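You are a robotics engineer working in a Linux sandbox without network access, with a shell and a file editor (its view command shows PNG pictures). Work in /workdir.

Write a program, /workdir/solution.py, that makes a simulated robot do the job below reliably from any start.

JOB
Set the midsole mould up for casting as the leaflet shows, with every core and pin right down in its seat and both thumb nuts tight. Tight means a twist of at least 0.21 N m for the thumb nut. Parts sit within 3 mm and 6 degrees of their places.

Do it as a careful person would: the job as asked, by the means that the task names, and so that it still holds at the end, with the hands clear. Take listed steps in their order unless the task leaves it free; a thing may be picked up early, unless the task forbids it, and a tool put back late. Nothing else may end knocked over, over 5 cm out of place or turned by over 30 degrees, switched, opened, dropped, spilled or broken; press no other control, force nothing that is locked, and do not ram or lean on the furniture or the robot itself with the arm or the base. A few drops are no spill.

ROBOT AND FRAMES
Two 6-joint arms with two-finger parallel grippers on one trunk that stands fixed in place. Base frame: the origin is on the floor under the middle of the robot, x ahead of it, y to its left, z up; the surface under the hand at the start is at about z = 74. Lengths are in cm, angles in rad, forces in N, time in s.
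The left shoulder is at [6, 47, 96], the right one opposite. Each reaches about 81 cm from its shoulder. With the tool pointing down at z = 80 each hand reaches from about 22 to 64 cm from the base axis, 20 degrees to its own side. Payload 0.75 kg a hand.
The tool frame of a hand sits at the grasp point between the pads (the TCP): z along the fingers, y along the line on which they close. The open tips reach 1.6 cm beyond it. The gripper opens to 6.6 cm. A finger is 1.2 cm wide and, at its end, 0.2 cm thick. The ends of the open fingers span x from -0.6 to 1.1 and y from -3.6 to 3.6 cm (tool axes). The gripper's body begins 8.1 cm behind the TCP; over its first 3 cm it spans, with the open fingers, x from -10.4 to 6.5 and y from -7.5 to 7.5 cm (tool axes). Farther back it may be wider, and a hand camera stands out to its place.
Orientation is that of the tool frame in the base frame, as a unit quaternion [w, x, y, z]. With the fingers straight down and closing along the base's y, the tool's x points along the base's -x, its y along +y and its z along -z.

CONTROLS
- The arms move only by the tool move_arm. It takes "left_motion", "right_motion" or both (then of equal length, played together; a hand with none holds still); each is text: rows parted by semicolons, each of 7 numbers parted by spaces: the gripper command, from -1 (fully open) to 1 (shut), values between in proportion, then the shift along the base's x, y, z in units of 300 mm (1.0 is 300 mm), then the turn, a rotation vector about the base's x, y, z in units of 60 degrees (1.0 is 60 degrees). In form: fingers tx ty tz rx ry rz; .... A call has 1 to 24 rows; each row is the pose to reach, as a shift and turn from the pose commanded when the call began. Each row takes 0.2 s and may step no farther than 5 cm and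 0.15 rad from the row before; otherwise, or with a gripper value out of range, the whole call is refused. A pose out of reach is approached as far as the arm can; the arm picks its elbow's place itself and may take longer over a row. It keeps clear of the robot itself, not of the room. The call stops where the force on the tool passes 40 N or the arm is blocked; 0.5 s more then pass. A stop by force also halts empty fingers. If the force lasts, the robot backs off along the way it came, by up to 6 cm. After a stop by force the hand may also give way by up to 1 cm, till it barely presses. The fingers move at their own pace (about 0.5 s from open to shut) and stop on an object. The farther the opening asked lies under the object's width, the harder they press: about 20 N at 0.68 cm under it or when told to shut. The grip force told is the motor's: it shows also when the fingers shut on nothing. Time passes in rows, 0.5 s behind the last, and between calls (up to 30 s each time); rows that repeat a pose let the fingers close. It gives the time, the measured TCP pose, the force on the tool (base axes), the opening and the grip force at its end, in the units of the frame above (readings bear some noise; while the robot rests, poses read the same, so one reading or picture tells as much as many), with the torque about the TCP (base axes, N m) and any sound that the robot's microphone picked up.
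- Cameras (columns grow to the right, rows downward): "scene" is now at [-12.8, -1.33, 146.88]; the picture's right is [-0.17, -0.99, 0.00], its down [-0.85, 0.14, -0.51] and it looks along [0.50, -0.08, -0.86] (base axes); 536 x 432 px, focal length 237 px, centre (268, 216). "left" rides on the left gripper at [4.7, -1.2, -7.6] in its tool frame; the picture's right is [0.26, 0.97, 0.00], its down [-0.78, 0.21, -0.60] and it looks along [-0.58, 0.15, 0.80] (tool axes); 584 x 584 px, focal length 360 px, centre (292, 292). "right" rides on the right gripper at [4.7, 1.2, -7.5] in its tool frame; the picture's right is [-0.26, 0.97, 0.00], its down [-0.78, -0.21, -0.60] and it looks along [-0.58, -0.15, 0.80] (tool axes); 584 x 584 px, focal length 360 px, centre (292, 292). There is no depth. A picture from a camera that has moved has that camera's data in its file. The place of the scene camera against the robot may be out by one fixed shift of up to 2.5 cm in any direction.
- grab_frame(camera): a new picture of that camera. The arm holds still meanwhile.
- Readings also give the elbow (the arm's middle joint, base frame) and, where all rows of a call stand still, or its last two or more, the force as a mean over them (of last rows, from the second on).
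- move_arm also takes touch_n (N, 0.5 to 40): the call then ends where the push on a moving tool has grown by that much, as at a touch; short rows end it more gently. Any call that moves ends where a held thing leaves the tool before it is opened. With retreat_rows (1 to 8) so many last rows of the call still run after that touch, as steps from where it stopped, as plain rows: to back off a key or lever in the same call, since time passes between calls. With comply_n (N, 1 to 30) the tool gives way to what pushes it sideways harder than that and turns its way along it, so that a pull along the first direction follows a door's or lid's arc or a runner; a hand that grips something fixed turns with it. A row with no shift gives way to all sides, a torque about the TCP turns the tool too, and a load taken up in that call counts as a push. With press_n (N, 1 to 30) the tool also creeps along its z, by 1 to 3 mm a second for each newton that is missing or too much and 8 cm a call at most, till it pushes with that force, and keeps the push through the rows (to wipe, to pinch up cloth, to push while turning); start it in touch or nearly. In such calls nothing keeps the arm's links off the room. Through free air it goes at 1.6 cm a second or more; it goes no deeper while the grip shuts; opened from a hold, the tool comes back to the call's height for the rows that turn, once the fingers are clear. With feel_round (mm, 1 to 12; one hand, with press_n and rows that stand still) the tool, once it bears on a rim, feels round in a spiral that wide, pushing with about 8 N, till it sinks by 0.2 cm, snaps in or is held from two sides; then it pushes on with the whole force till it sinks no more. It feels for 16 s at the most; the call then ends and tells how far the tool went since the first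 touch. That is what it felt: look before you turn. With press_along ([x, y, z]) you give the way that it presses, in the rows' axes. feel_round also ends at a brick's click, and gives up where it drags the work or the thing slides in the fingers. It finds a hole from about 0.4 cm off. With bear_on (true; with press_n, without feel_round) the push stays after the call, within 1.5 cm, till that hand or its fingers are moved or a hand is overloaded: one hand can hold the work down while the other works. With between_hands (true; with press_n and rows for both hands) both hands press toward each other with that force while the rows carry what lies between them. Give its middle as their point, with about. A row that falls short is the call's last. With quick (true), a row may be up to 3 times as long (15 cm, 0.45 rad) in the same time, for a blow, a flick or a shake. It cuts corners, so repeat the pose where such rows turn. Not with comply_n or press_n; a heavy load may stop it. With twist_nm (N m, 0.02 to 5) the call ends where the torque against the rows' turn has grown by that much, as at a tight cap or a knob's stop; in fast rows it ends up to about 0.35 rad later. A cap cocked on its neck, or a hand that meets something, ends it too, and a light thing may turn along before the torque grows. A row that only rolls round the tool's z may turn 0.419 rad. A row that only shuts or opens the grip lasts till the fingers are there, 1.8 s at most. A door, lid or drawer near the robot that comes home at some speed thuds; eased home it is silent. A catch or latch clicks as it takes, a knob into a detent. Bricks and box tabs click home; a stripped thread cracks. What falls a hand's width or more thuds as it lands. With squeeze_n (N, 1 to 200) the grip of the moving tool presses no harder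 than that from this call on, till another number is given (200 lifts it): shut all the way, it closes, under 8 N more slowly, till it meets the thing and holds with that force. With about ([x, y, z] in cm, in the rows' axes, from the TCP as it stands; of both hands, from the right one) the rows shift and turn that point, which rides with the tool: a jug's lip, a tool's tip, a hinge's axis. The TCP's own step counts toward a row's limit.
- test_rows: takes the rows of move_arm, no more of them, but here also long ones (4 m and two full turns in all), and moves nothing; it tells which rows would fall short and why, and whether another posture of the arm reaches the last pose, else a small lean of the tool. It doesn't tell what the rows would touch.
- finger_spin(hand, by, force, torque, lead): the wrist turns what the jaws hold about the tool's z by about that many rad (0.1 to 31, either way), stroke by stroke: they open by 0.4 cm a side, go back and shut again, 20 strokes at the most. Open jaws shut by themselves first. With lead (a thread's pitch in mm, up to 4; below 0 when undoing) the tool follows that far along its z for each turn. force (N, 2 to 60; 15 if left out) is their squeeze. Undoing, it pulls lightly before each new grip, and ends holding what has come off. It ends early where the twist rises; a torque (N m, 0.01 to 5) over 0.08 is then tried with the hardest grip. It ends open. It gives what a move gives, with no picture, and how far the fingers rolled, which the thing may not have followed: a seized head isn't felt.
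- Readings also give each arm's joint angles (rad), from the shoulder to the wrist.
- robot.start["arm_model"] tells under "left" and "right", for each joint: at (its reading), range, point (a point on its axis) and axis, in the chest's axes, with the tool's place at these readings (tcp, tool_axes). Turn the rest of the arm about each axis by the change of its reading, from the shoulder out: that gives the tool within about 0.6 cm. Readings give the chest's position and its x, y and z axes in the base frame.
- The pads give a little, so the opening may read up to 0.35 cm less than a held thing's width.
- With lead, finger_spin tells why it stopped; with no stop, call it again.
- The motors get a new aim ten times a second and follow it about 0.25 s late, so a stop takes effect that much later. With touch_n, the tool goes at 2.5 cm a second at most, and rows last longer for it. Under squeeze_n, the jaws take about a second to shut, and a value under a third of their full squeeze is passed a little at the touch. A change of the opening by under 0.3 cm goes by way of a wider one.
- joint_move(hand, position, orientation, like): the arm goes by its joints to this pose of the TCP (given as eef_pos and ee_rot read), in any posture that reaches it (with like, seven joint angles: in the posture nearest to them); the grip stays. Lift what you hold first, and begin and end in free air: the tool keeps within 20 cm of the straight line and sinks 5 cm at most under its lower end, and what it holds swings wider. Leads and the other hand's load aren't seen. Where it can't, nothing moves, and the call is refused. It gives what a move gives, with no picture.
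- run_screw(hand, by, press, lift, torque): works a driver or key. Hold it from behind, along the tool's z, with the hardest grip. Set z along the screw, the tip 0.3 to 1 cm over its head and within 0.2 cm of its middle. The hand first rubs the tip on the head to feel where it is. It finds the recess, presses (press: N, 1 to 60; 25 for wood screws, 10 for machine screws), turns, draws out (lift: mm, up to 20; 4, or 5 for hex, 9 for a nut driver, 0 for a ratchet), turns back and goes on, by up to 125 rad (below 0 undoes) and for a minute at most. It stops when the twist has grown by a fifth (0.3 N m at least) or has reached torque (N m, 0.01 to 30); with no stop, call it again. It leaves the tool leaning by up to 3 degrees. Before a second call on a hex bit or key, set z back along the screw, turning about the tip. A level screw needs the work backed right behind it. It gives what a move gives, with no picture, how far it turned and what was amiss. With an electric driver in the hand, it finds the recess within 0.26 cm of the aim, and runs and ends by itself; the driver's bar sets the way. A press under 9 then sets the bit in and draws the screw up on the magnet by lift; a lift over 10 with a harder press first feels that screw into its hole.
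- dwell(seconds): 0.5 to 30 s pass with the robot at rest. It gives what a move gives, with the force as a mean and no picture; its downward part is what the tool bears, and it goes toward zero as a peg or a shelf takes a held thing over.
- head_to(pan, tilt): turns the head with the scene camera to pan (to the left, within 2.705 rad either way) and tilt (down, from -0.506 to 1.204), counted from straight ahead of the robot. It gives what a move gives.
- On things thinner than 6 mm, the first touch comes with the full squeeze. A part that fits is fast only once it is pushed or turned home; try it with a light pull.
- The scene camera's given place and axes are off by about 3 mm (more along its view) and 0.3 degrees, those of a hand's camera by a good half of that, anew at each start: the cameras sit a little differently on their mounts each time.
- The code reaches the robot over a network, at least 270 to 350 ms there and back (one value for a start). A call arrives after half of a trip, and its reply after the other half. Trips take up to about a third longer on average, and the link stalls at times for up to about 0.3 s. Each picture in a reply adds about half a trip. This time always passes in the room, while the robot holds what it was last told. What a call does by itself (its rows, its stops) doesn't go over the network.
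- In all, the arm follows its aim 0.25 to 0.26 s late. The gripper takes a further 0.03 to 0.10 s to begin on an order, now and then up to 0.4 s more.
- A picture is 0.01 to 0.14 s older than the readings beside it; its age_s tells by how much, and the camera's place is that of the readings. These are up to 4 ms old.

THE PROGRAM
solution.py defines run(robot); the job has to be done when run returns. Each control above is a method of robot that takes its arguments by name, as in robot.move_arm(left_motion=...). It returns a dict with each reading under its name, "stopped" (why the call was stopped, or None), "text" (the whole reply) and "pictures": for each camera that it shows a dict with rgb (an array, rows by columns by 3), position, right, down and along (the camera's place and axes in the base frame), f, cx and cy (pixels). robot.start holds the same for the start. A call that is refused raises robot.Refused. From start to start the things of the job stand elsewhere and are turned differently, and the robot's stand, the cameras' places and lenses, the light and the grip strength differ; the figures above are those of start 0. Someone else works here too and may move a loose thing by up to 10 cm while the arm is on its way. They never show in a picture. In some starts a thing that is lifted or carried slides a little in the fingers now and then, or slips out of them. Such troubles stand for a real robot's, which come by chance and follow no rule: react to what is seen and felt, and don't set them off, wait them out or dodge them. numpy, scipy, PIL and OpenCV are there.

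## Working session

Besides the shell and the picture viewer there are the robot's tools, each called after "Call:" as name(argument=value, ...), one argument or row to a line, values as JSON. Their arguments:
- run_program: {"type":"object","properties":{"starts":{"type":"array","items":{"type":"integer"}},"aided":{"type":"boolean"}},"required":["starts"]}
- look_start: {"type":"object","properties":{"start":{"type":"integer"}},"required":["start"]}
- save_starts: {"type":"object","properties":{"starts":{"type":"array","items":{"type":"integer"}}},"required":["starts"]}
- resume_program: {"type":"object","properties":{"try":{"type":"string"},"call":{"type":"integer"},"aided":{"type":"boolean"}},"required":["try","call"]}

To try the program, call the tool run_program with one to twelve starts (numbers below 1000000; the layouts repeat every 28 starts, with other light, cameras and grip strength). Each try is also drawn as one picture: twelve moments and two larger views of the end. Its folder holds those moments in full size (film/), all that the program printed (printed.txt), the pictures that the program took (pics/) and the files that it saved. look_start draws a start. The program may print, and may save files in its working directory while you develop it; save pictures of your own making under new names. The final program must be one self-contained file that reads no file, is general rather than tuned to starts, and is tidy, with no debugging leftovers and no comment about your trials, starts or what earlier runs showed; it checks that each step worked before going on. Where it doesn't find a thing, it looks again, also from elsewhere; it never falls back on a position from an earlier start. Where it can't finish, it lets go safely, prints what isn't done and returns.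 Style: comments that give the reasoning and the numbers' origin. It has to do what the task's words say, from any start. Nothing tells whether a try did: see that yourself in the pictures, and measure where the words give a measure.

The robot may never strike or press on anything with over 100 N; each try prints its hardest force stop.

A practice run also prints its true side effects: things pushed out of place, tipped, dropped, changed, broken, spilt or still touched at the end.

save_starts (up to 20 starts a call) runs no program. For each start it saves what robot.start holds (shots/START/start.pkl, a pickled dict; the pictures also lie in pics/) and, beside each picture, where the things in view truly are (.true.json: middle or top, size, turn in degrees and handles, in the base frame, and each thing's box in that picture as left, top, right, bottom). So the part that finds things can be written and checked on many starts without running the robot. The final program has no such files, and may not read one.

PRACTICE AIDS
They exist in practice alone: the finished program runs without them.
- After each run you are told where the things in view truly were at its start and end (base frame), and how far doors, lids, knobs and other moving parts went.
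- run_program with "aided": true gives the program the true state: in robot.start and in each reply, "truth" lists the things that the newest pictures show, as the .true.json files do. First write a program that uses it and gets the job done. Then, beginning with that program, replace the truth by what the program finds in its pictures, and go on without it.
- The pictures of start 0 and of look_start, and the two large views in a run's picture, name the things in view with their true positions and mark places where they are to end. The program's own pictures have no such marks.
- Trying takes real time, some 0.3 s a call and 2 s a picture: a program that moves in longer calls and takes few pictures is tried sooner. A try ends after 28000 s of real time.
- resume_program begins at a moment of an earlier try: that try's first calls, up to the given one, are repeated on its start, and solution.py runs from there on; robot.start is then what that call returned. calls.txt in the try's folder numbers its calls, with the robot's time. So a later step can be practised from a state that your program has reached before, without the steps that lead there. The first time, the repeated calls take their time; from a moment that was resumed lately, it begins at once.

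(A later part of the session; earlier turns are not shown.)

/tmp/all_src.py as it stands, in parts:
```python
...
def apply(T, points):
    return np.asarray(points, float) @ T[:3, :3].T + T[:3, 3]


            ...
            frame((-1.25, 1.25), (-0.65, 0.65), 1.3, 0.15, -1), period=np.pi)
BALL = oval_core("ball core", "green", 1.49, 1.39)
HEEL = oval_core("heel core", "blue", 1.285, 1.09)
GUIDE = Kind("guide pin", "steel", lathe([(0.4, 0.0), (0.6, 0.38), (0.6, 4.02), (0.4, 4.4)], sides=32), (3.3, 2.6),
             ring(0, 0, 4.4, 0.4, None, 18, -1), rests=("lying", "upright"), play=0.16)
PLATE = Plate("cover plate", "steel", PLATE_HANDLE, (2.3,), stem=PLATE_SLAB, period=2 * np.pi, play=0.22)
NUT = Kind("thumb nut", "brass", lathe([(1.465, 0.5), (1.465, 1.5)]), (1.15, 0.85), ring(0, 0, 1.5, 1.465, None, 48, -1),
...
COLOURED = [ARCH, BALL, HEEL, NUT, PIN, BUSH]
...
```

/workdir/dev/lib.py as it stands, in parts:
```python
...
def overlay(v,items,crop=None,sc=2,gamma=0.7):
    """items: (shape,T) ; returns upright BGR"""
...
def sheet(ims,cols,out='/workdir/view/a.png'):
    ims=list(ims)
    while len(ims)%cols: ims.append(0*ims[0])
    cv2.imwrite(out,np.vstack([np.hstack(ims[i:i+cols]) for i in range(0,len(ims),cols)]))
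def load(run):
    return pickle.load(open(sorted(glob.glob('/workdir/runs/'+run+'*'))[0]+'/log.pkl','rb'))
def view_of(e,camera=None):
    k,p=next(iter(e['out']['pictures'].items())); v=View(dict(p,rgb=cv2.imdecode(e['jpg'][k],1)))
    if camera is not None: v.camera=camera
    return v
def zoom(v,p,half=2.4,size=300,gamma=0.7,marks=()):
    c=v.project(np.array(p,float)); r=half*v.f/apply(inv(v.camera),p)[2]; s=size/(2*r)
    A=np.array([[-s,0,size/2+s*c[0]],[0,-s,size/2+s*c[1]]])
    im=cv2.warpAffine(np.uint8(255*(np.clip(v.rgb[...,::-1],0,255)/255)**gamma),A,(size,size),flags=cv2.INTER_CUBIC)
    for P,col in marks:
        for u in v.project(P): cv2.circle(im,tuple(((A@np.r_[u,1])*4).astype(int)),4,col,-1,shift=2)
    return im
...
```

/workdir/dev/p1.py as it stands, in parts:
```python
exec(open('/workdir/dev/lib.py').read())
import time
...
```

```bash
cd /workdir; cat dev/lib.py; head -24 runs/025_start3/trace.txt | cut -c1-190; sed -n '/TAKE guide/,$p' runs/025_start3/trace.txt | sed -n 18,60p | cut -c1-190
```

```text
import glob,pickle,json,sys
_src=''.join(open(f).read() for f in sorted(glob.glob('/workdir/src/*.py')))
import os; open('/tmp/all_src%d.py'%os.getpid(),'w').write(_src); os.replace('/tmp/all_src%d.py'%os.getpid(),'/tmp/all_src.py')
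exec(compile(_src,'/tmp/all_src.py','exec'))
np.set_printoptions(precision=3,suppress=True,linewidth=200)
def overlay(v,items,crop=None,sc=2,gamma=0.7):
    """items: (shape,T) ; returns upright BGR"""
    im=cv2.resize(np.uint8(255*(np.clip(v.rgb[...,::-1],0,255)/255)**gamma),None,fx=sc,fy=sc,interpolation=cv2.INTER_CUBIC); allp=[]
    for shape,T in items:
        M=inv(v.camera)@T; t=shape(inv(M)[:3,3]); px,n,d=v.lay(M,t); ok=(d>2)&v.inside(px)&v.in_sight(px,d)
        if ok.sum()==0: continue
        off,w=v.seek(t[ok],px[ok],n[ok],d[ok],2.5,0.9); allp.append(px[ok])
        for u,o,ww in zip(px[ok],off,w): cv2.circle(im,tuple(((u+0.5)*sc*4-2).astype(int)),4,(0,255,0) if abs(o)<1.3 and ww>0.3 else (255,0,255),-1,shift=2)
    if crop and allp:
        c=(np.vstack(allp).min(0)+np.vstack(allp).max(0))/2*sc; im=cv2.getRectSubPix(im,(crop,crop),tuple(map(float,c)))
    return im[::-1,::-1].copy()
def sheet(ims,cols,out='/workdir/view/a.png'):
    ims=list(ims)
    while len(ims)%cols: ims.append(0*ims[0])
    cv2.imwrite(out,np.vstack([np.hstack(ims[i:i+cols]) for i in range(0,len(ims),cols)]))
def load(run):
    return pickle.load(open(sorted(glob.glob('/workdir/runs/'+run+'*'))[0]+'/log.pkl','rb'))
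def view_of(e,camera=None):
    k,p=next(iter(e['out']['pictures'].items())); v=View(dict(p,rgb=cv2.imdecode(e['jpg'][k],1)))
    if camera is not None: v.camera=camera
    return v
def zoom(v,p,half=2.4,size=300,gamma=0.7,marks=()):
    c=v.project(np.array(p,float)); r=half*v.f/apply(inv(v.camera),p)[2]; s=size/(2*r)
    A=np.array([[-s,0,size/2+s*c[0]],[0,-s,size/2+s*c[1]]])
    im=cv2.warpAffine(np.uint8(255*(np.clip(v.rgb[...,::-1],0,255)/255)**gamma),A,(size,size),flags=cv2.INTER_CUBIC)
    for P,col in marks:
        for u in v.project(P): cv2.circle(im,tuple(((A@np.r_[u,1])*4).astype(int)),4,col,-1,shift=2)
    return im
def scatter(x,y,title='',size=280,c=None):
    im=np.full((size,size,3),255,np.uint8); x=np.array(x); y=np.array(y); lx,hx,ly,hy=x.min(),x.max()+1e-9,y.min(),y.max()+1e-9
    P=lambda a,b:(int(10+(a-lx)/(hx-lx)*(size-20)),int(size-15-(b-ly)/(hy-ly)*(size-45)))
    cv2.line(im,P(0,ly),P(0,hy),(200,200,200)); cv2.line(im,P(lx,0),P(hx,0),(200,200,200))
    for i,(a,b) in enumerate(zip(x,y)):
        s=i/len(x) if c is None else c[i]; cv2.circle(im,P(a,b),2,(int(255*(1-s)),0,int(255*s)),-1)
    cv2.putText(im,title,(2,12),0,0.42,(0,0,0)); cv2.putText(im,'x %.1f..%.1f y %.2f..%.2f'%(lx,hx,ly,hy),(2,size-3),0,0.4,(0,90,0)); return im
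   0     0  survey
   0     0  overview
   4     0 layout True (array([47.6, -6.9, 77.8]), np.float64(-89.7)) (array([ 48.4, -36.3,  76.4]), np.float64(-89.5)) (array([59.3,  2.4, 74. ]), np.float64(-76.1))
   4     0    new something brass [48.  16.3 74. ] yaw 0 lean 0 
   4     0    new something brass [48.1 27.1 74. ] yaw 0 lean 0 
   4     0    new something brass [ 27.1 -24.1  74. ] yaw 0 lean 0 
   4     0    new something brass [ 40.5 -31.5  74. ] yaw 0 lean 0 
   4     0    new something blue [ 34.6 -23.7  74. ] yaw 0 lean 0 
   4     0    new something green [ 32.5 -32.7  74. ] yaw 0 lean 0 
   4     0  calibrate
   6     0    mount True [2.3 0.1 0.4]
   6     0    learn r mould 0.99/360 innov [ 17.  -10.1  -2.9] rest [ 0. -0.  0.]
   8     0    learn r mould 0.99/296 innov [-0.9  3.3  1.3] rest [-0.   0.2  0.2]
  10     0    learn r mould 0.95/281 innov [-0.3 -0.3 -0.9] rest [ 0.1 -0.2 -0.5]
  10     0  view of [ 48.4 -36.3  76.4] (22, 0.8, 0.0)
  12     0    learn r rack 0.96/120 innov [4.5 4.9 1.4] rest [4.4 4.6 0.8]
  12     0    gone something brass [ 40.5 -31.5  74. ]
  12     0    gone something blue [ 34.6 -23.7  74. ]
  12     0    gone something green [ 32.5 -32.7  74. ]
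  12     0    new sprue bush [ 40.4 -30.6  74. ] yaw -0 lean 0 TRUE [40.5, -30.8, 75.1] y-175 t0
  12     0    new something blue [ 34.9 -23.1  74. ] yaw 0 lean 0 
  12     0    new something green [ 33.8 -32.1  74. ] yaw 0 lean 0 
  12     0  view of [ 27.1 -24.1  75. ] (17, 0.8, 0.0)
  14     0    learn r mould 0.60/32 innov [ 0.9 -0.5  0.7] rest [ 0.4 -0.2  0.4]
 153   344   mouth at 77.84 floor 76.04 give [0.4  0.35 1.  ] reach 157
 154   347    push [ 0.7  0.6 -1.2] goal z 77.59 F [ 0.2 -0.3  0.1] w 1.06 TRUE [52.4, 0.8, 80.7] y-126 t9
 155   349    push [-0.6 -0.7 -1.6] goal z 77.02 F [-2.7 -3.   0. ] w 1.06 TRUE [52.3, 0.6, 80.1] y-126 t10
 156   351    push [ 3.2  3.5 13.3] goal z 76.41 F [ 2.8  3.  -0.9] w 1.06 TRUE [52.6, 1.0, 81.0] y-126 t9
 157   356    circle [ 3.3  2.5 10.1] goal z 76.56 F [-3.3 -4.5 -0.4] w 1.04 TRUE [52.6, 0.9, 80.9] y-126 t8
 158   361    circle [ 1.5  0.6 -0.6] goal z 76.56 F [ 6.1  4.7 -1.8] w 1.04 TRUE [52.4, 0.8, 79.8] y-127 t7
 159   363    push [1.4 1.4 3.3] goal z 76.04 F [ 5.3  4.3 -3.4] w 1.04 TRUE [52.5, 0.9, 79.7] y-127 t6
 160   367    circle [1.8 1.1 4.2] goal z 76.08 F [ 5.9  7.2 -2.2] w 1.04 TRUE [52.4, 0.8, 79.8] y-127 t5
 161   371    circle [2.2 1.5 3.4] goal z 76.08 F [ 8.8 10.1 -0.4] w 1.04 TRUE [52.4, 0.8, 79.7] y-127 t4
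 162   376    circle [2.  1.1 0.8] goal z 76.08 F [ 1.8  3.2 -4.3] w 1.04 TRUE [52.4, 0.7, 79.5] y-127 t1
 162   376   sink guide pin True 9
 162   376  inserted
 165     0    learn r mould 0.95/38 innov [0.3 0.1 0.1] rest [0.3 0.1 0.1]
 165     0    height guide pin -0.0 0.72/32 yaw 127.5 TRUE [52.4, 0.8, 78.2] y-133 t0
 165     0  overview
 169     0    gone something brass [47.2 24.4 74. ]
 169     0    new something brass [48.  16.2 74. ] yaw 0 lean 0 
 169     0    new something brass [48.1 27.2 74. ] yaw 0 lean 0 
 169     0  view of [54.8 -7.8 75. ] (21, 0.4)
 171     0    learn r mould 0.98/99 innov [-0.2  0.2  1.7] rest [-0.1  0.2  1.6]
 171     0  view of [38.8 -1.4 75. ] (21, 0.4)
 173     0    learn r mould 0.90/96 innov [-0.6  0.2 -1.5] rest [-0.5  0.2 -1.2]
 173     0    gone something brass [48.  16.2 74. ]
 173     0    new something brass [47.5 15.8 74. ] yaw 0 lean 0 
 173     0  view of [48.4  5.  78.8] (21, 0.4)
 175     0    learn r mould 0.98/122 innov [-0.5  0.5 -0.7] rest [-0.4  0.4 -0.6]
 175     0    gone something brass [47.5 15.8 74. ]
 175     0    new something brass [47.3 15.8 74. ] yaw 0 lean 0 
 175     0  view of [54.8  5.  75. ] (21, 0.4)
 176   410  calibrate
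 178     0    mount True [-2.7  0.6  2.5]
 178     0    learn l mould 0.89/245 innov [ 7.2 -5.4  4.3] rest [ 0. -0. -0.]
 180     0    learn l mould 1.00/278 innov [ 0.8  1.4 -0.1] rest [ 0.3  0.3 -0. ]
 182     0    learn l mould 0.96/159 innov [-2.  -0.2 -0.9] rest [-0.2  0.  -0.4]
 182     0  view of [54.8  5.  75. ] (21, 0.4, 0.0)
 184     0    learn l mould 1.00/166 innov [ 0.7 -0.3  1.3] rest [0.3 0.1 0.7]
 184     0  view of [ 54.8 -20.6  75. ] (21, 0.4)
 187     0    learn r mould 0.97/58 innov [0.7 0.9 0.7] rest [0.5 0.6 0.7]
 187     0  view of [ 42.  -30.2  75. ] (21, 0.4)
 189     0    learn r rack 0.83/50 innov [-3.2  1.8 -0.3] rest [-3.   1.7 -0.2]
 189     0  view of [ 70.8 -17.4  75. ] (21, 0.4)
 191     0  view of [ 51.6 -33.4  77.4] (21, 0.4)
 193     0    learn r rack 0.98/70 innov [0.1 1.5 0.5] rest [0.1 1.4 0.5]
```

```bash
cd /workdir; sed -n '/^ 34[0-9] .*height thumb/,/^ 426/p' runs/025_start0/trace.txt | cut -c1-150 | grep -v learn | head -75
```

```text
 347     0    height thumb nut 0.3 0.98/101 yaw -3.0 TRUE [48.5, 4.6, 79.4] y67 t0
 350   797    settle [-3.3 -2.1 -5.6] -> [ 1.4 -0.1  0.3] 3 F [-4.9  5.7 -0.3]
 351   798    shut 2.73 19.8
 352   804    turn w 2.73 T [-0.05 -0.5   0.07] F [-4.9  2.8  0.6]  TRUE [48.5, 4.6, 79.4] y-23 t0
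 357   814    settle [-2.5 -2.8 -5.6] -> [ 0.6  2.5 -1.4] 3 F [ 5.1 -5.3 -1.7]
 358   815    shut 2.73 20.5
 359   821    turn w 2.73 T [ 0.06 -0.4   0.01] F [-4.6  4.3  3.6]  TRUE [48.5, 4.6, 79.4] y-112 t0
 364   831    settle [-1.4 -0.1 -5.6] -> [-0.3 -0.3 -0.5] 3 F [-4.6  5.6 -0.1]
 365   833    shut 2.73 20.1
 366   836    turn w 2.73 T [-0.06 -0.17 -0.05] F [-1.7  1.5 -2.9] stopped in row 7 (le TRUE [48.5, 4.6, 79.4] y-142 t0
 370   843    settle [ 3.  -0.7  8.7] -> [-0.4  0.   0.2] 2 F [ 1.9 -3.   1.7]
 371   844    shut 2.89 20.4
 371   844  wrench
 372   846    turn w 2.89 T [0.26 0.02 0.08] F [ 7.3 -8.5 -2.4]  TRUE [48.5, 4.6, 79.4] y-151 t0
 373   847    turn w 2.89 T [ 0.28 -0.01  0.07] F [ 6.7 -6.4 -2.1]  TRUE [48.5, 4.6, 79.4] y-158 t0
 374   849    turn w 2.89 T [0.17 0.11 0.06] F [ 6.4 -6.  -0.7]  TRUE [48.5, 4.6, 79.4] y-163 t0
 375   850    turn w 2.89 T [ 0.15 -0.04  0.02] F [ 6.5 -5.5 -2.1]  TRUE [48.5, 4.6, 79.4] y-170 t0
 376   851    turn w 2.89 T [-0.01 -0.26  0.01] F [ 2.8 -2.2 -5.2]  TRUE [48.5, 4.6, 79.4] y-177 t0
 377   853    turn w 2.89 T [0.21 0.03 0.  ] F [ 6.1 -7.1 -2.1]  TRUE [48.5, 4.6, 79.4] y176 t0
 378   854    turn w 2.89 T [ 0.12 -0.08 -0.01] F [ 6.8 -6.  -6.1]  TRUE [48.5, 4.6, 79.4] y170 t0
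 379   856    turn w 2.89 T [ 0.03 -0.09  0.06] F [ 5.  -3.8 -4.8]  TRUE [48.5, 4.6, 79.4] y164 t0
 380   857    turn w 2.85 T [-0.08 -0.18  0.11] F [-3.4  2.8 -7.8]  TRUE [48.5, 4.6, 79.3] y155 t0
 381   859    turn w 2.85 T [-0.01 -0.19  0.2 ] F [-6.3  5.9  3.1]  TRUE [48.5, 4.6, 79.3] y149 t0
 382   860    turn w 2.89 T [-0.04 -0.16  0.27] F [-6.3  5.2  2.3]  TRUE [48.5, 4.6, 79.3] y145 t0
 383   861    turn w 2.92 T [ 0.07 -0.03  0.18] F [-2.7  2.4  2.5]  TRUE [48.5, 4.6, 79.3] y145 t0
 384   863    turn w 2.92 T [-0.02 -0.18  0.16] F [-4.2  4.   4.5]  TRUE [48.5, 4.6, 79.3] y145 t0
 385   864    turn w 2.89 T [-0.02 -0.22  0.13] F [-7.3  7.4  1.3]  TRUE [48.5, 4.6, 79.3] y145 t0
 390   874    settle [-2.6 -0.7 -5.5] -> [ 0.7  0.5 -0.4] 3 F [-5.3  5.7 -0.5]
 391   876    shut 2.89 19.8
 391   876  wrench
 392   877    turn w 2.81 T [0.18 0.   0.  ] F [ 8.6 -8.6 -0.4]  TRUE [48.5, 4.6, 79.3] y145 t0
 393   878    turn w 2.73 T [0.35 0.07 0.1 ] F [ 7.  -8.8 -1.1]  TRUE [48.5, 4.6, 79.3] y145 t0
 394   880    turn w 2.73 T [0.16 0.04 0.37] F [ 6.9 -8.3 -1.3]  TRUE [48.5, 4.6, 79.3] y143 t0
 395   881    turn w 2.81 T [0.15 0.06 0.31] F [ 7.7 -8.5  0.2]  TRUE [48.5, 4.6, 79.3] y141 t0
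 396   883    turn w 2.89 T [0.19 0.01 0.26] F [ 7.6 -8.7 -1.3]  TRUE [48.5, 4.6, 79.3] y141 t0
 397   884    turn w 2.92 T [0.23 0.08 0.2 ] F [ 5.6 -7.4 -1.1]  TRUE [48.5, 4.6, 79.3] y141 t0
 398   886    turn w 2.92 T [0.3  0.01 0.1 ] F [ 7.5 -7.7 -1.3]  TRUE [48.5, 4.6, 79.3] y141 t0
 399   887    turn w 2.85 T [-0.06 -0.08  0.06] F [ 0.6 -0.7 -2.9]  TRUE [48.5, 4.6, 79.3] y141 t0
 400   888    turn w 2.77 T [-0.08 -0.14 -0.04] F [ 0.1 -0.3 -5. ]  TRUE [48.5, 4.6, 79.3] y141 t0
 401   890    turn w 2.73 T [ 0.08 -0.24  0.2 ] F [-7.7  6.1  1.5]  TRUE [48.5, 4.6, 79.3] y141 t0
 402   891    turn w 2.81 T [ 0.03 -0.09  0.24] F [-11.9   9.5   5. ]  TRUE [48.5, 4.6, 79.3] y140 t0
 403   893    turn w 2.89 T [-0.08 -0.14  0.17] F [ -2.3   1.4 -10.8]  TRUE [48.5, 4.6, 79.3] y139 t0
 404   894    turn w 2.92 T [ 0.07 -0.06  0.18] F [-6.4  5.6  4.8]  TRUE [48.5, 4.6, 79.3] y139 t0
 405   895    turn w 2.92 T [ 0.01 -0.26  0.13] F [-6.4  5.6 -0.5]  TRUE [48.5, 4.6, 79.3] y139 t0
 410   906    settle [-3.8 -1.9 -5.9] -> [ 0.8  2.  -2.3] 3 F [-3.6  4.3 -0.2]
 411   907    shut 2.92 20.2
 411   907  wrench
 412   908    turn w 2.89 T [0.21 0.03 0.1 ] F [ 8.5 -9.  -1.1]  TRUE [48.5, 4.6, 79.3] y139 t0
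 413   910    turn w 2.81 T [0.21 0.14 0.05] F [ 7.9 -8.3 -0.8]  TRUE [48.5, 4.6, 79.3] y139 t0
 414   911    turn w 2.73 T [0.32 0.03 0.14] F [ 7.7 -7.9 -2.7]  TRUE [48.5, 4.6, 79.3] y139 t0
 415   913    turn w 2.77 T [0.16 0.02 0.32] F [ 7.2 -7.6 -4.1]  TRUE [48.5, 4.6, 79.3] y139 t0
 416   914    turn w 2.85 T [0.13 0.   0.25] F [ 7.3 -7.9 -3.6]  TRUE [48.5, 4.6, 79.3] y139 t0
 417   916    turn w 2.92 T [0.18 0.05 0.21] F [ 7.1 -7.  -3.3]  TRUE [48.5, 4.6, 79.3] y139 t0
 418   917    turn w 2.92 T [0.18 0.03 0.14] F [ 7.2 -7.4 -3.2]  TRUE [48.5, 4.6, 79.3] y139 t0
 419   918    turn w 2.89 T [-0.02 -0.14  0.05] F [ 4.9 -4.7 -4.2]  TRUE [48.5, 4.6, 79.3] y139 t0
 420   920    turn w 2.81 T [-0.11 -0.28 -0.16] F [ 1.7 -1.8 -7.6]  TRUE [48.5, 4.6, 79.3] y139 t0
 421   921    turn w 2.73 T [ 0.08 -0.18  0.08] F [-10.5   9.4   3.5]  TRUE [48.5, 4.6, 79.3] y139 t0
 422   923    turn w 2.77 T [-0.07 -0.18  0.26] F [-4.4  3.9 -7.9]  TRUE [48.5, 4.6, 79.3] y139 t0
 423   924    turn w 2.85 T [ 0.06 -0.09  0.37] F [-12.3   9.2   6.2]  TRUE [48.5, 4.6, 79.3] y138 t0
```

```bash
cd /workdir; cat > dev/v1.py <<'E'
"""v1.py RUN n n n..: zooms with the kept fits"""
exec(open('/workdir/dev/lib.py').read())
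L=load(sys.argv[1]); K={k.name:k for k in COLOURED+[GUIDE,PLATE]}; ims=[]
for n in map(int,sys.argv[2:]):
    e=L[n]; v=view_of(e,np.eye(4)); 
    if 'depth' in e: v.hand=v.depth=e['depth'].astype(np.float32)
    fits=e.get('fits',[]); sh=lambda w: mould_edges if w=='mould' else rack_edges if w=='rack' else K[w].edges
    im=overlay(v,[(sh(w),T) for w,T in fits],sc=1); im=cv2.resize(im,(400,400),interpolation=cv2.INTER_AREA)
    small=[(w,T) for w,T in fits if w in K and w!='cover plate']
    z=overlay(v,[(sh(w),T) for w,T in small[-1:]],crop=400,sc=2) if small else 0*im
    if z.shape[0]!=400: z=0*im
    cv2.putText(im,str(n),(3,14),0,0.5,(0,255,255)); ims.append(np.vstack([im,z]))
sheet(ims,min(len(ims),5))
E
python3 dev/v1.py 025_start3 132 136 140 145 148
```

```text
(no output)
```

View /workdir/view/a.png

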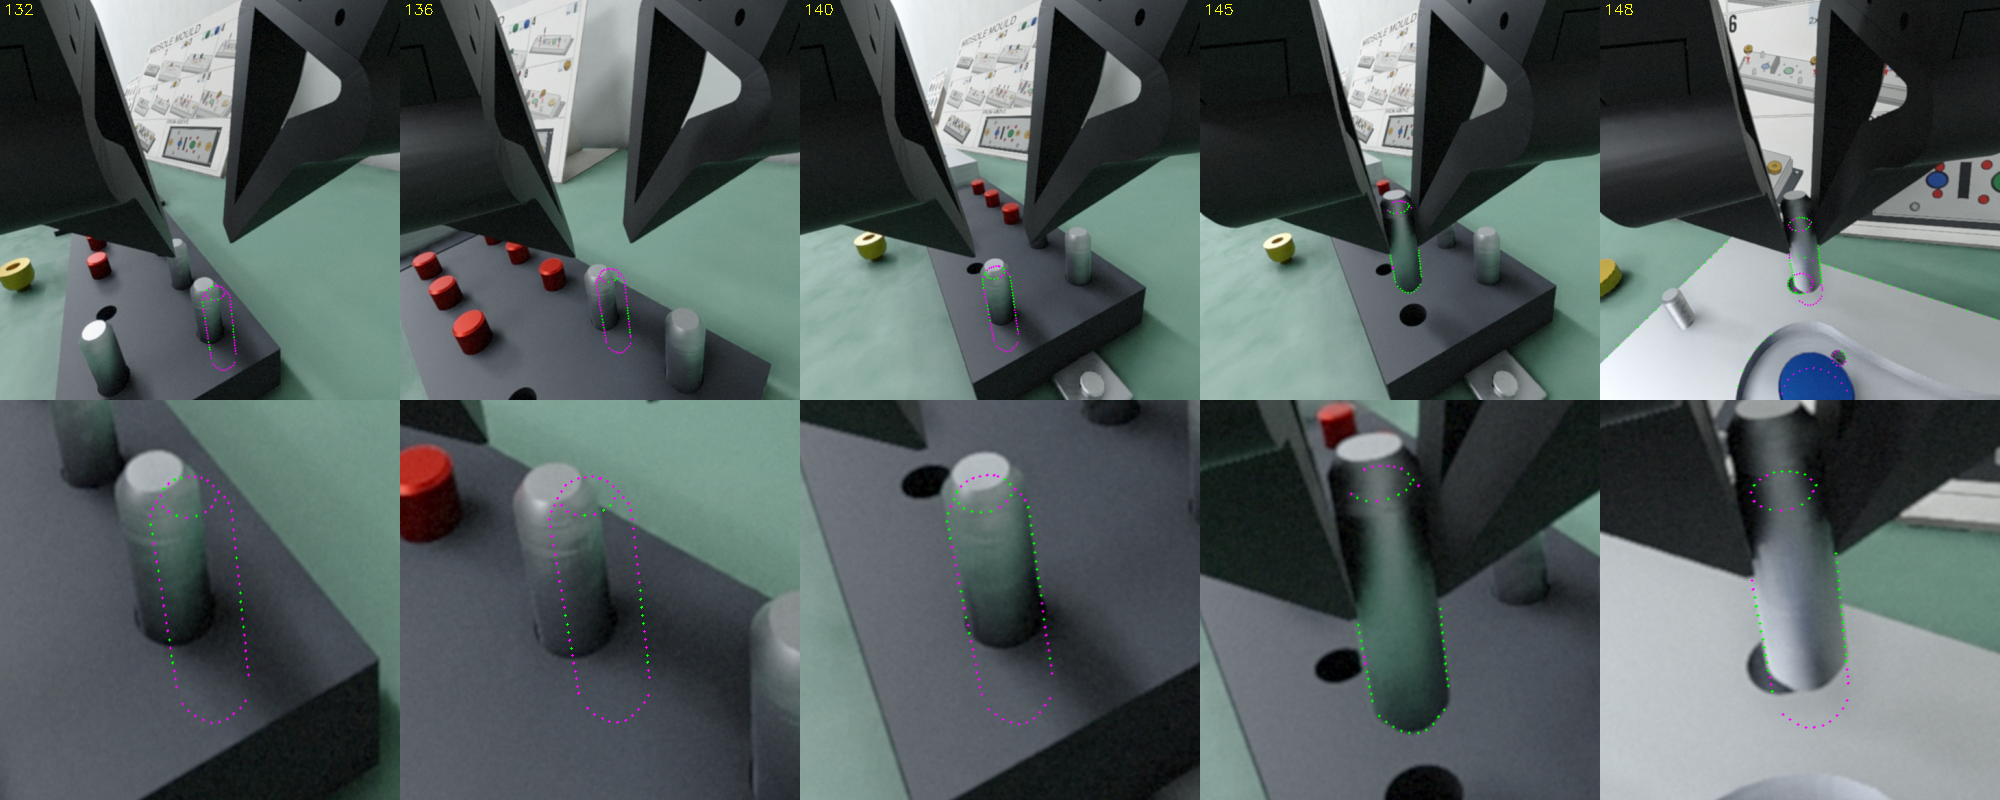

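```bash
cd /workdir; for s in 3 0 1 2; do echo == $s; grep "rack\|measure guide\|measure core" runs/025_start$s/trace.txt | head -24 | cut -c1-150; done; sed -n '/SETBACK/,$p' runs/025_start11/trace.txt | tail -32 | cut -c1-170
```

```text
== 3
  12     0    learn r rack 0.96/120 innov [4.5 4.9 1.4] rest [4.4 4.6 0.8]
  43     0    learn r rack 0.99/37 innov [-0.4 -1.6 -0.5] rest [-0.4 -1.4 -0.3]
  47     0    learn r rack 0.97/55 innov [-1.3 -2.   0.7] rest [-0.9 -1.7  0.4]
  74     0    learn r rack 0.98/39 innov [-0.7  0.6 -0.3] rest [-0.7  0.5 -0.2]
 132     0    measure guide pin False 0.43/20 moved [0. 0. 0.] at [ 50.9 -43.7  74.8] yaw 78.8+-17.2 TRUE [51.2, -43.6, 77.0] y-90 t0
 136     0    measure guide pin False 0.37/18 moved [0. 0. 0.] at [ 50.9 -39.9  74.8] yaw 56.3+-17.2 TRUE [51.2, -39.8, 77.0] y-90 t0
 140     0    measure guide pin True 0.50/25 moved [-3.8  1.8  0.1] at [ 46.1 -43.5  74.8] yaw 80.5+-15.3 TRUE [46.8, -43.6, 77.0] y-90 t0
 189     0    learn r rack 0.83/50 innov [-3.2  1.8 -0.3] rest [-3.   1.7 -0.2]
 193     0    learn r rack 0.98/70 innov [0.1 1.5 0.5] rest [0.1 1.4 0.5]
 195     0    learn r rack 0.98/124 innov [-0.1  0.4  1.5] rest [0.  0.3 1.4]
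 205     0    learn r rack 0.76/95 innov [ 0.3 -0.4  0.5] rest [ 0.3 -0.3  0.5]
 211     0    learn r rack 0.69/62 innov [ 0.3 -0.1  0.2] rest [ 0.3 -0.1  0.2]
 217     0    learn r rack 0.59/54 innov [-0.1  0.6  0.3] rest [-0.1  0.6  0.2]
 261     0    learn r rack 0.97/33 innov [-0.6 -1.7 -0.2] rest [-0.6 -1.6 -0.2]
 269     0    learn r rack 1.00/29 innov [ 0.2 -0.1  0.3] rest [ 0.2 -0.1  0.3]
 271     0    learn r rack 0.95/68 innov [0.1 1.  0.4] rest [0.1 1.  0.4]
 273     0    learn r rack 0.95/63 innov [-0.3  0.2  0.9] rest [-0.3  0.2  0.9]
 285     0    learn r rack 0.91/80 innov [ 0.5 -0.4  0.4] rest [ 0.5 -0.4  0.4]
 295     0    learn r rack 0.86/36 innov [0.4 0.4 0.4] rest [0.3 0.4 0.4]
 305     0    learn r rack 0.76/49 innov [ 0.3 -0.7  0. ] rest [ 0.3 -0.6  0. ]
 307     0    learn r rack 0.75/31 innov [ 0.4 -0.2  0.1] rest [ 0.3 -0.2  0.1]
== 0
  12     0    learn r rack 0.97/118 innov [1.9 6.7 1.2] rest [1.9 6.5 0.7]
  44     0    learn r rack 1.00/85 innov [-1.9 -1.3 -0.2] rest [-1.3 -1.1 -0.2]
  50     0    learn r rack 1.00/68 innov [ 0.3 -0.1  0.1] rest [ 0.3 -0.1  0. ]
  93     0    learn r rack 0.94/84 innov [-0.8  0.8  1.5] rest [-0.6  0.7  1.3]
  93     0    measure guide pin True 0.90/44 moved [0.5 1.  0.6] at [ 51.3 -42.6  74.9] yaw 77.0+-13.5 TRUE [51.2, -43.6, 77.0] y-90 t0
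  95     0    learn r rack 0.92/82 innov [-0.1  0.   1.6] rest [-0.1  0.   1.5]
  95     0    measure guide pin True 0.85/42 moved [-0.  -0.1  0.2] at [ 51.3 -42.6  74.9] yaw 75.4+-11.0 TRUE [51.2, -43.6, 77.0] y-90 t0
 102     0    learn r rack 0.77/55 innov [-0.1  0.2  1. ] rest [-0.1  0.1  1. ]
 118     0    learn r rack 0.81/41 innov [0.1 0.3 1.2] rest [0.1 0.3 1.1]
 118     0    measure guide pin True 0.79/32 moved [0.6 0.7 0.1] at [ 51.3 -38.8  74.8] yaw 43.5+-13.0 TRUE [51.2, -39.8, 77.0] y-90 t0
 122     0    learn r rack 0.82/44 innov [ 0.  -0.3  1.1] rest [ 0.  -0.3  1. ]
 140     0    learn r rack 0.85/82 innov [0.3 0.3 0.9] rest [0.3 0.3 0.8]
 140     0    measure guide pin True 0.97/39 moved [0.3 0.2 0.2] at [ 46.9 -42.7  74.8] yaw 33.1+-13.2 TRUE [46.8, -43.6, 77.0] y-90 t0
 147     0    learn r rack 1.00/65 innov [0.2 0.4 0.2] rest [0.2 0.3 0.2]
 598     0    learn r rack 0.96/43 innov [-0.8  0.3 -0.1] rest [-0.8  0.3 -0.1]
 598     0    measure core pin True 0.87/29 moved [-0.4 -0.2  0.1] at [ 51.1 -27.4  74.3] yaw 53.9+-13.2 TRUE [51.2, -28.4, 76.0] y-90 t0
 600     0    learn r rack 0.96/45 innov [ 0.2 -0.1  0. ] rest [ 0.2 -0.1  0. ]
 600     0    measure core pin True 0.88/29 moved [-0.1 -0.   0.2] at [ 51.2 -27.4  74.3] yaw 53.8+-11.1 TRUE [51.2, -28.4, 76.0] y-90 t0
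 606     0    learn r rack 0.99/42 innov [-0.2 -0.  -0. ] rest [-0.2 -0.  -0. ]
 628     0    learn r rack 1.00/51 innov [-0.2 -0.3  0.3] rest [-0.2 -0.3  0.3]
 628     0    measure core pin True 0.83/29 moved [-0.   0.1  0. ] at [ 51.2 -31.2  74.3] yaw 44.6+-13.0 TRUE [51.2, -32.2, 76.0] y-90 t0
 635     0    learn r rack 0.99/45 innov [0.1 0.2 0.6] rest [0.1 0.2 0.6]
 655     0    learn r rack 0.94/39 innov [-0.1 -0.2  0.8] rest [-0.1 -0.1  0.8]
 655     0    measure core pin True 0.86/30 moved [0.2 0.2 0.2] at [ 51.2 -35.   74.3] yaw 45.1+-12.7 TRUE [51.2, -36.0, 76.0] y-90 t0
== 1
  12     0    learn r rack 0.97/121 innov [ 2.6 10.   1.9] rest [2.7 9.6 1.1]
  14     0    learn r rack 1.00/26 innov [ 0.7 -0.2  0.8] rest [0.2 0.  0.5]
  82     0    measure guide pin True 0.74/35 moved [-1.9  0.4  0.2] at [ 51.2 -44.   74.8] yaw 75.7+-13.4 TRUE [51.2, -43.6, 77.0] y-90 t0
  84     0    measure guide pin True 0.76/37 moved [0.2 0.1 0.2] at [ 51.2 -44.   74.8] yaw 72.7+-9.9 TRUE [51.2, -43.6, 77.0] y-90 t0
  86     0    measure guide pin True 0.87/42 moved [-0.2 -0.4  0.3] at [ 51.2 -44.   74.9] yaw 72.4+-9.5 TRUE [51.2, -43.6, 77.0] y-90 t0
 118     0    measure guide pin True 0.66/27 moved [-1.8 -0.6 -0.1] at [ 51.2 -40.3  74.8] yaw 42.8+-13.4 TRUE [51.2, -39.8, 77.0] y-90 t0
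 120     0    learn r rack 0.64/25 innov [-1.5 -1.6 -0.1] rest [-1.3 -1.5 -0.1]
 120     0    measure guide pin True 0.75/32 moved [1.5 1.9 0.2] at [ 51.2 -40.2  74.8] yaw 44.4+-9.8 TRUE [51.2, -39.8, 77.0] y-90 t0
 139     0    learn r rack 0.81/79 innov [-1.   1.2  1.1] rest [-0.9  1.1  1. ]
 139     0    measure guide pin True 0.92/36 moved [ 0.5 -0.   0.1] at [ 46.8 -44.1  74.8] yaw 30.2+-12.9 TRUE [46.8, -43.6, 77.0] y-90 t0
 141     0    learn r rack 0.68/54 innov [ 0.4 -0.   0.5] rest [ 0.4 -0.   0.5]
 141     0    measure guide pin True 0.91/38 moved [-0.  -0.4  0.2] at [ 46.8 -44.1  74.8] yaw 27.6+-11.6 TRUE [46.8, -43.6, 77.0] y-90 t0
 143     0    learn r rack 0.76/66 innov [-0.1  0.2  0.8] rest [-0.1  0.2  0.8]
 143     0    measure guide pin True 0.92/37 moved [-0.2  0.1  0.1] at [ 46.8 -44.1  74.9] yaw 27.9+-9.0 TRUE [46.8, -43.6, 77.0] y-90 t0
 148     0    learn r rack 0.78/59 innov [ 0.1 -0.   0.5] rest [ 0.1 -0.   0.5]
 204     0    learn r rack 1.00/40 innov [-0.1 -0.   0.2] rest [-0.1  0.   0.2]
 608     0    learn r rack 0.96/43 innov [-0.3 -0.6 -0.1] rest [-0.3 -0.6 -0.1]
 608     0    measure core pin True 0.81/29 moved [-0.4 -0.3  0.1] at [ 51.1 -28.9  74.3] yaw 52.8+-13.2 TRUE [51.2, -28.4, 76.0] y-90 t0
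 610     0    learn r rack 1.00/45 innov [0.  0.2 0. ] rest [0.  0.2 0. ]
 610     0    measure core pin True 0.78/27 moved [ 0.1 -0.   0.2] at [ 51.1 -28.9  74.3] yaw 51.8+-11.9 TRUE [51.2, -28.4, 76.0] y-90 t0
 615     0    learn r rack 0.98/40 innov [-0.3 -0.  -0. ] rest [-0.3 -0.  -0. ]
 631     0    learn r rack 0.88/41 innov [0.3 0.5 0.1] rest [0.3 0.5 0.1]
 631     0    measure core pin True 0.78/26 moved [-0.2 -0.8  0.1] at [ 51.1 -32.7  74.3] yaw 42.7+-12.9 TRUE [51.2, -32.2, 76.0] y-90 t0
 636     0    learn r rack 0.85/37 innov [-0.1  0.4  0.1] rest [-0.1  0.4  0.1]
== 2
  12     0    learn r rack 0.97/118 innov [-0.9  5.4  0. ] rest [-0.7  5.3 -0. ]
  40     0    learn r rack 1.00/58 innov [-1.  -0.5 -0.3] rest [-0.8 -0.5 -0.3]
  42     0    learn r rack 1.00/30 innov [ 0.2  0.  -0.2] rest [ 0.2  0.  -0.2]
  64     0    learn r rack 0.94/48 innov [ 0.5 -0.  -0.1] rest [ 0.5 -0.  -0.1]
  97     0    learn r rack 0.99/97 innov [-0.9  0.3  0.6] rest [-0.8  0.2  0.5]
  97     0    measure guide pin True 0.88/43 moved [0.3 0.3 0.3] at [ 53.1 -43.2  74.8] yaw 77.7+-11.9 TRUE [51.2, -43.6, 77.0] y-90 t0
 101     0    learn r rack 0.92/67 innov [ 0.1 -0.2  0.1] rest [ 0.1 -0.2  0.1]
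 131     0    learn r rack 0.88/52 innov [0.1 0.8 0.1] rest [0.1 0.7 0.1]
 131     0    measure guide pin True 0.95/42 moved [0.1 0.4 0. ] at [ 53.1 -39.4  74.8] yaw 30.0+-8.0 TRUE [51.2, -39.8, 77.0] y-90 t0
 133     0    learn r rack 0.94/53 innov [-0.4 -0.2  0.1] rest [-0.4 -0.2  0.1]
 133     0    measure guide pin True 0.89/40 moved [ 0.  -0.2  0.1] at [ 53.1 -39.4  74.8] yaw 30.6+-7.1 TRUE [51.2, -39.8, 77.0] y-90 t0
 138     0    learn r rack 0.92/52 innov [0.  0.2 0. ] rest [0.  0.2 0. ]
 164     0    learn r rack 0.89/75 innov [ 0.  -0.1 -0.1] rest [-0.  -0.1 -0.1]
 164     0    measure guide pin True 0.99/39 moved [ 0.2 -0.1  0.1] at [ 48.6 -43.2  74.8] yaw 10.7+-12.8 TRUE [46.8, -43.6, 77.0] y-90 t0
 171     0    learn r rack 0.90/62 innov [ 0.  -0.1 -0. ] rest [ 0.  -0.1 -0. ]
 637     0    learn r rack 1.00/41 innov [-0.2 -0.4 -0. ] rest [-0.2 -0.4 -0. ]
 637     0    measure core pin True 0.85/29 moved [-0.2 -0.   0.2] at [ 53.1 -28.1  74.3] yaw 11.4+-11.2 TRUE [51.2, -28.4, 76.0] y-90 t0
 641     0    learn r rack 1.00/47 innov [-0.1  0.2 -0. ] rest [-0.1  0.2 -0. ]
 665     0    learn r rack 1.00/70 innov [-0.2  0.2  0.2] rest [-0.2  0.2  0.2]
 665     0    measure core pin True 0.87/30 moved [-0.1  0.1  0.2] at [ 53.  -35.6  74.3] yaw 12.5+-12.8 TRUE [51.2, -36.0, 76.0] y-90 t0
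 670     0    learn r rack 1.00/71 innov [ 0.5 -0.2  0.3] rest [ 0.5 -0.2  0.3]
 688     0    learn r rack 1.00/45 innov [-0.1  0.2 -0. ] rest [-0.1  0.2 -0. ]
 688     0    measure core pin True 0.90/31 moved [-0.2 -0.2  0.2] at [ 53.  -31.9  74.3] yaw 20.1+-13.6 TRUE [51.2, -32.2, 76.0] y-90 t0
 690     0    learn r rack 1.00/42 innov [0.2 0.3 0.1] rest [0.2 0.3 0.1]
 260     0 TAKE thumb nut left cost 1.0 tilt0.52 az-1.10 st0.2 | tilt0.52 az-0.58 st0.1 tip [0.2 0.  0.7] 
 262   610  calibrate
 265     0    mount True [ 0.8 -0.6 -0. ]
 265     0    learn l mould 0.82/245 innov [-1.6 -8.4  0.9] rest [ 0. -0.  0.]
 267     0    learn l mould 0.79/208 innov [ 0.  -0.5  0.1] rest [ 0.  -0.2  0. ]
 269     0    learn l mould 0.83/146 innov [0.3 0.6 0.1] rest [0.1 0.4 0.1]
 271     0    learn l mould 0.77/61 innov [ 0.5 -1.4  3.4] rest [-0.  -0.1  0.3]
 271     0    measure thumb nut True 1.00/104 moved [-4.2 -0.6  1. ] at [55.5 18.3 74.1] yaw -65.1+-7.7 TRUE [55.4, 17.2, 74.7] y77 t0
 273     0    learn l mould 0.74/53 innov [-0.1 -0.4  0.4] rest [-0.1 -0.1  0.2]
 273     0    measure thumb nut True 0.98/102 moved [-0.4  0.4  0.2] at [55.4 18.3 74.1] yaw -62.7+-5.3 TRUE [55.4, 17.2, 74.7] y77 t0
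 275     0    learn l mould 0.76/56 innov [ 0.1 -0.2  0.3] rest [ 0.1 -0.1  0.2]
 275     0    measure thumb nut True 1.00/103 moved [-0.1  0.3  0.1] at [55.4 18.4 74.1] yaw -63.0+-4.4 TRUE [55.4, 17.2, 74.7] y77 t0
 276   638    settle [-0.8 -0.5  0.7] -> [-0.8 -0.5  0.7] 0 F [-4.4  2.1  2.9]
 277   640    shut 2.9 23.1
 279     0    learn l mould 0.85/26 innov [0.2 0.2 0.1] rest [0.2 0.1 0.1]
 279     0    load 0.96/86  vs grip [-0.9 -0.1  0.3] lean 1.4 yaw -63.2 TRUE [55.6, 16.9, 77.0] y77 t1
 279     0  insert at [-11.6  -0.    1.6]
 281     0    learn l mould 0.76/59 innov [ 0.7 -0.9  0.6] rest [ 0.3 -0.3  0.4]
 281     0    load 0.92/81  vs grip [-0.7 -0.1  0.3] lean 1.4 yaw -15.5 TRUE [58.1, 5.0, 81.1] y125 t2
 283     0    learn l mould 0.77/68 innov [ 0.7 -0.2  0.2] rest [ 0.5 -0.1  0.2]
 283     0    load 0.93/82  vs grip [-0.8 -0.1  0.4] lean 0.4 yaw -15.9 TRUE [58.7, 4.5, 81.7] y125 t0
 286   656    settle [2.8 2.1 3.4] -> [0.1 0.3 1.4] 2 F [ 1.4 -0.6  1.3]
 286   656   mouth at 79.81 floor 79.38 give [ 0.39 -0.3   1.  ] reach 154
 287   659    push [ 2.4 -1.2  3. ] goal z 79.56 F [-6.7  6.   6.4] w 2.9 TRUE [58.8, 4.4, 80.5] y125 t1
 288   663    circle [ 4.1 -2.5  3.1] goal z 79.51 F [ 6.6 -7.1  3.5] w 2.9 TRUE [58.9, 4.4, 80.5] y126 t5
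 289   668    circle [ 1.3 -0.1  0.7] goal z 79.51 F [ 5.  -5.5 -2.4] w 2.9 TRUE [58.6, 4.6, 80.3] y126 t8
 289   668   sink thumb nut True 3
 289   668  inserted
 290   671    turn w 2.71 T [ 0.13 -0.18  0.1 ] F [-14.    9.3   4.6]  TRUE [58.5, 4.6, 80.1] y83 t0
 292   675  tighten
 292   675 SETBACK in tighten : there is no room to turn the thumb nut
 292   675  recover
```

```bash
cd /workdir; cat > dev/o1.py <<'E'
exec(open('/workdir/dev/lib.py').read())
ims=[]
for run in ['025_start1','025_start2','025_start0','025_start11']:
    L=load(run); row=[]
    for n,e in enumerate(L):
        fs=[T for w,T in e.get('fits',[]) if w=='ball core']
        if fs:
            v=view_of(e,np.eye(4)); z=zoom(v,apply(fs[-1],[0,0,1.3]),2.3,250,0.6); cv2.putText(z,'%d d%.0f'%(n,np.linalg.norm(fs[-1][:3,3])),(2,12),0,0.45,(0,255,255)); row.append(z)
    row=row[1:6]+row[-3:]
    ims+=row+[0*row[0]]*(8-len(row))
sheet(ims,8)
E
python3 dev/o1.py
```

```text
(no output)
```

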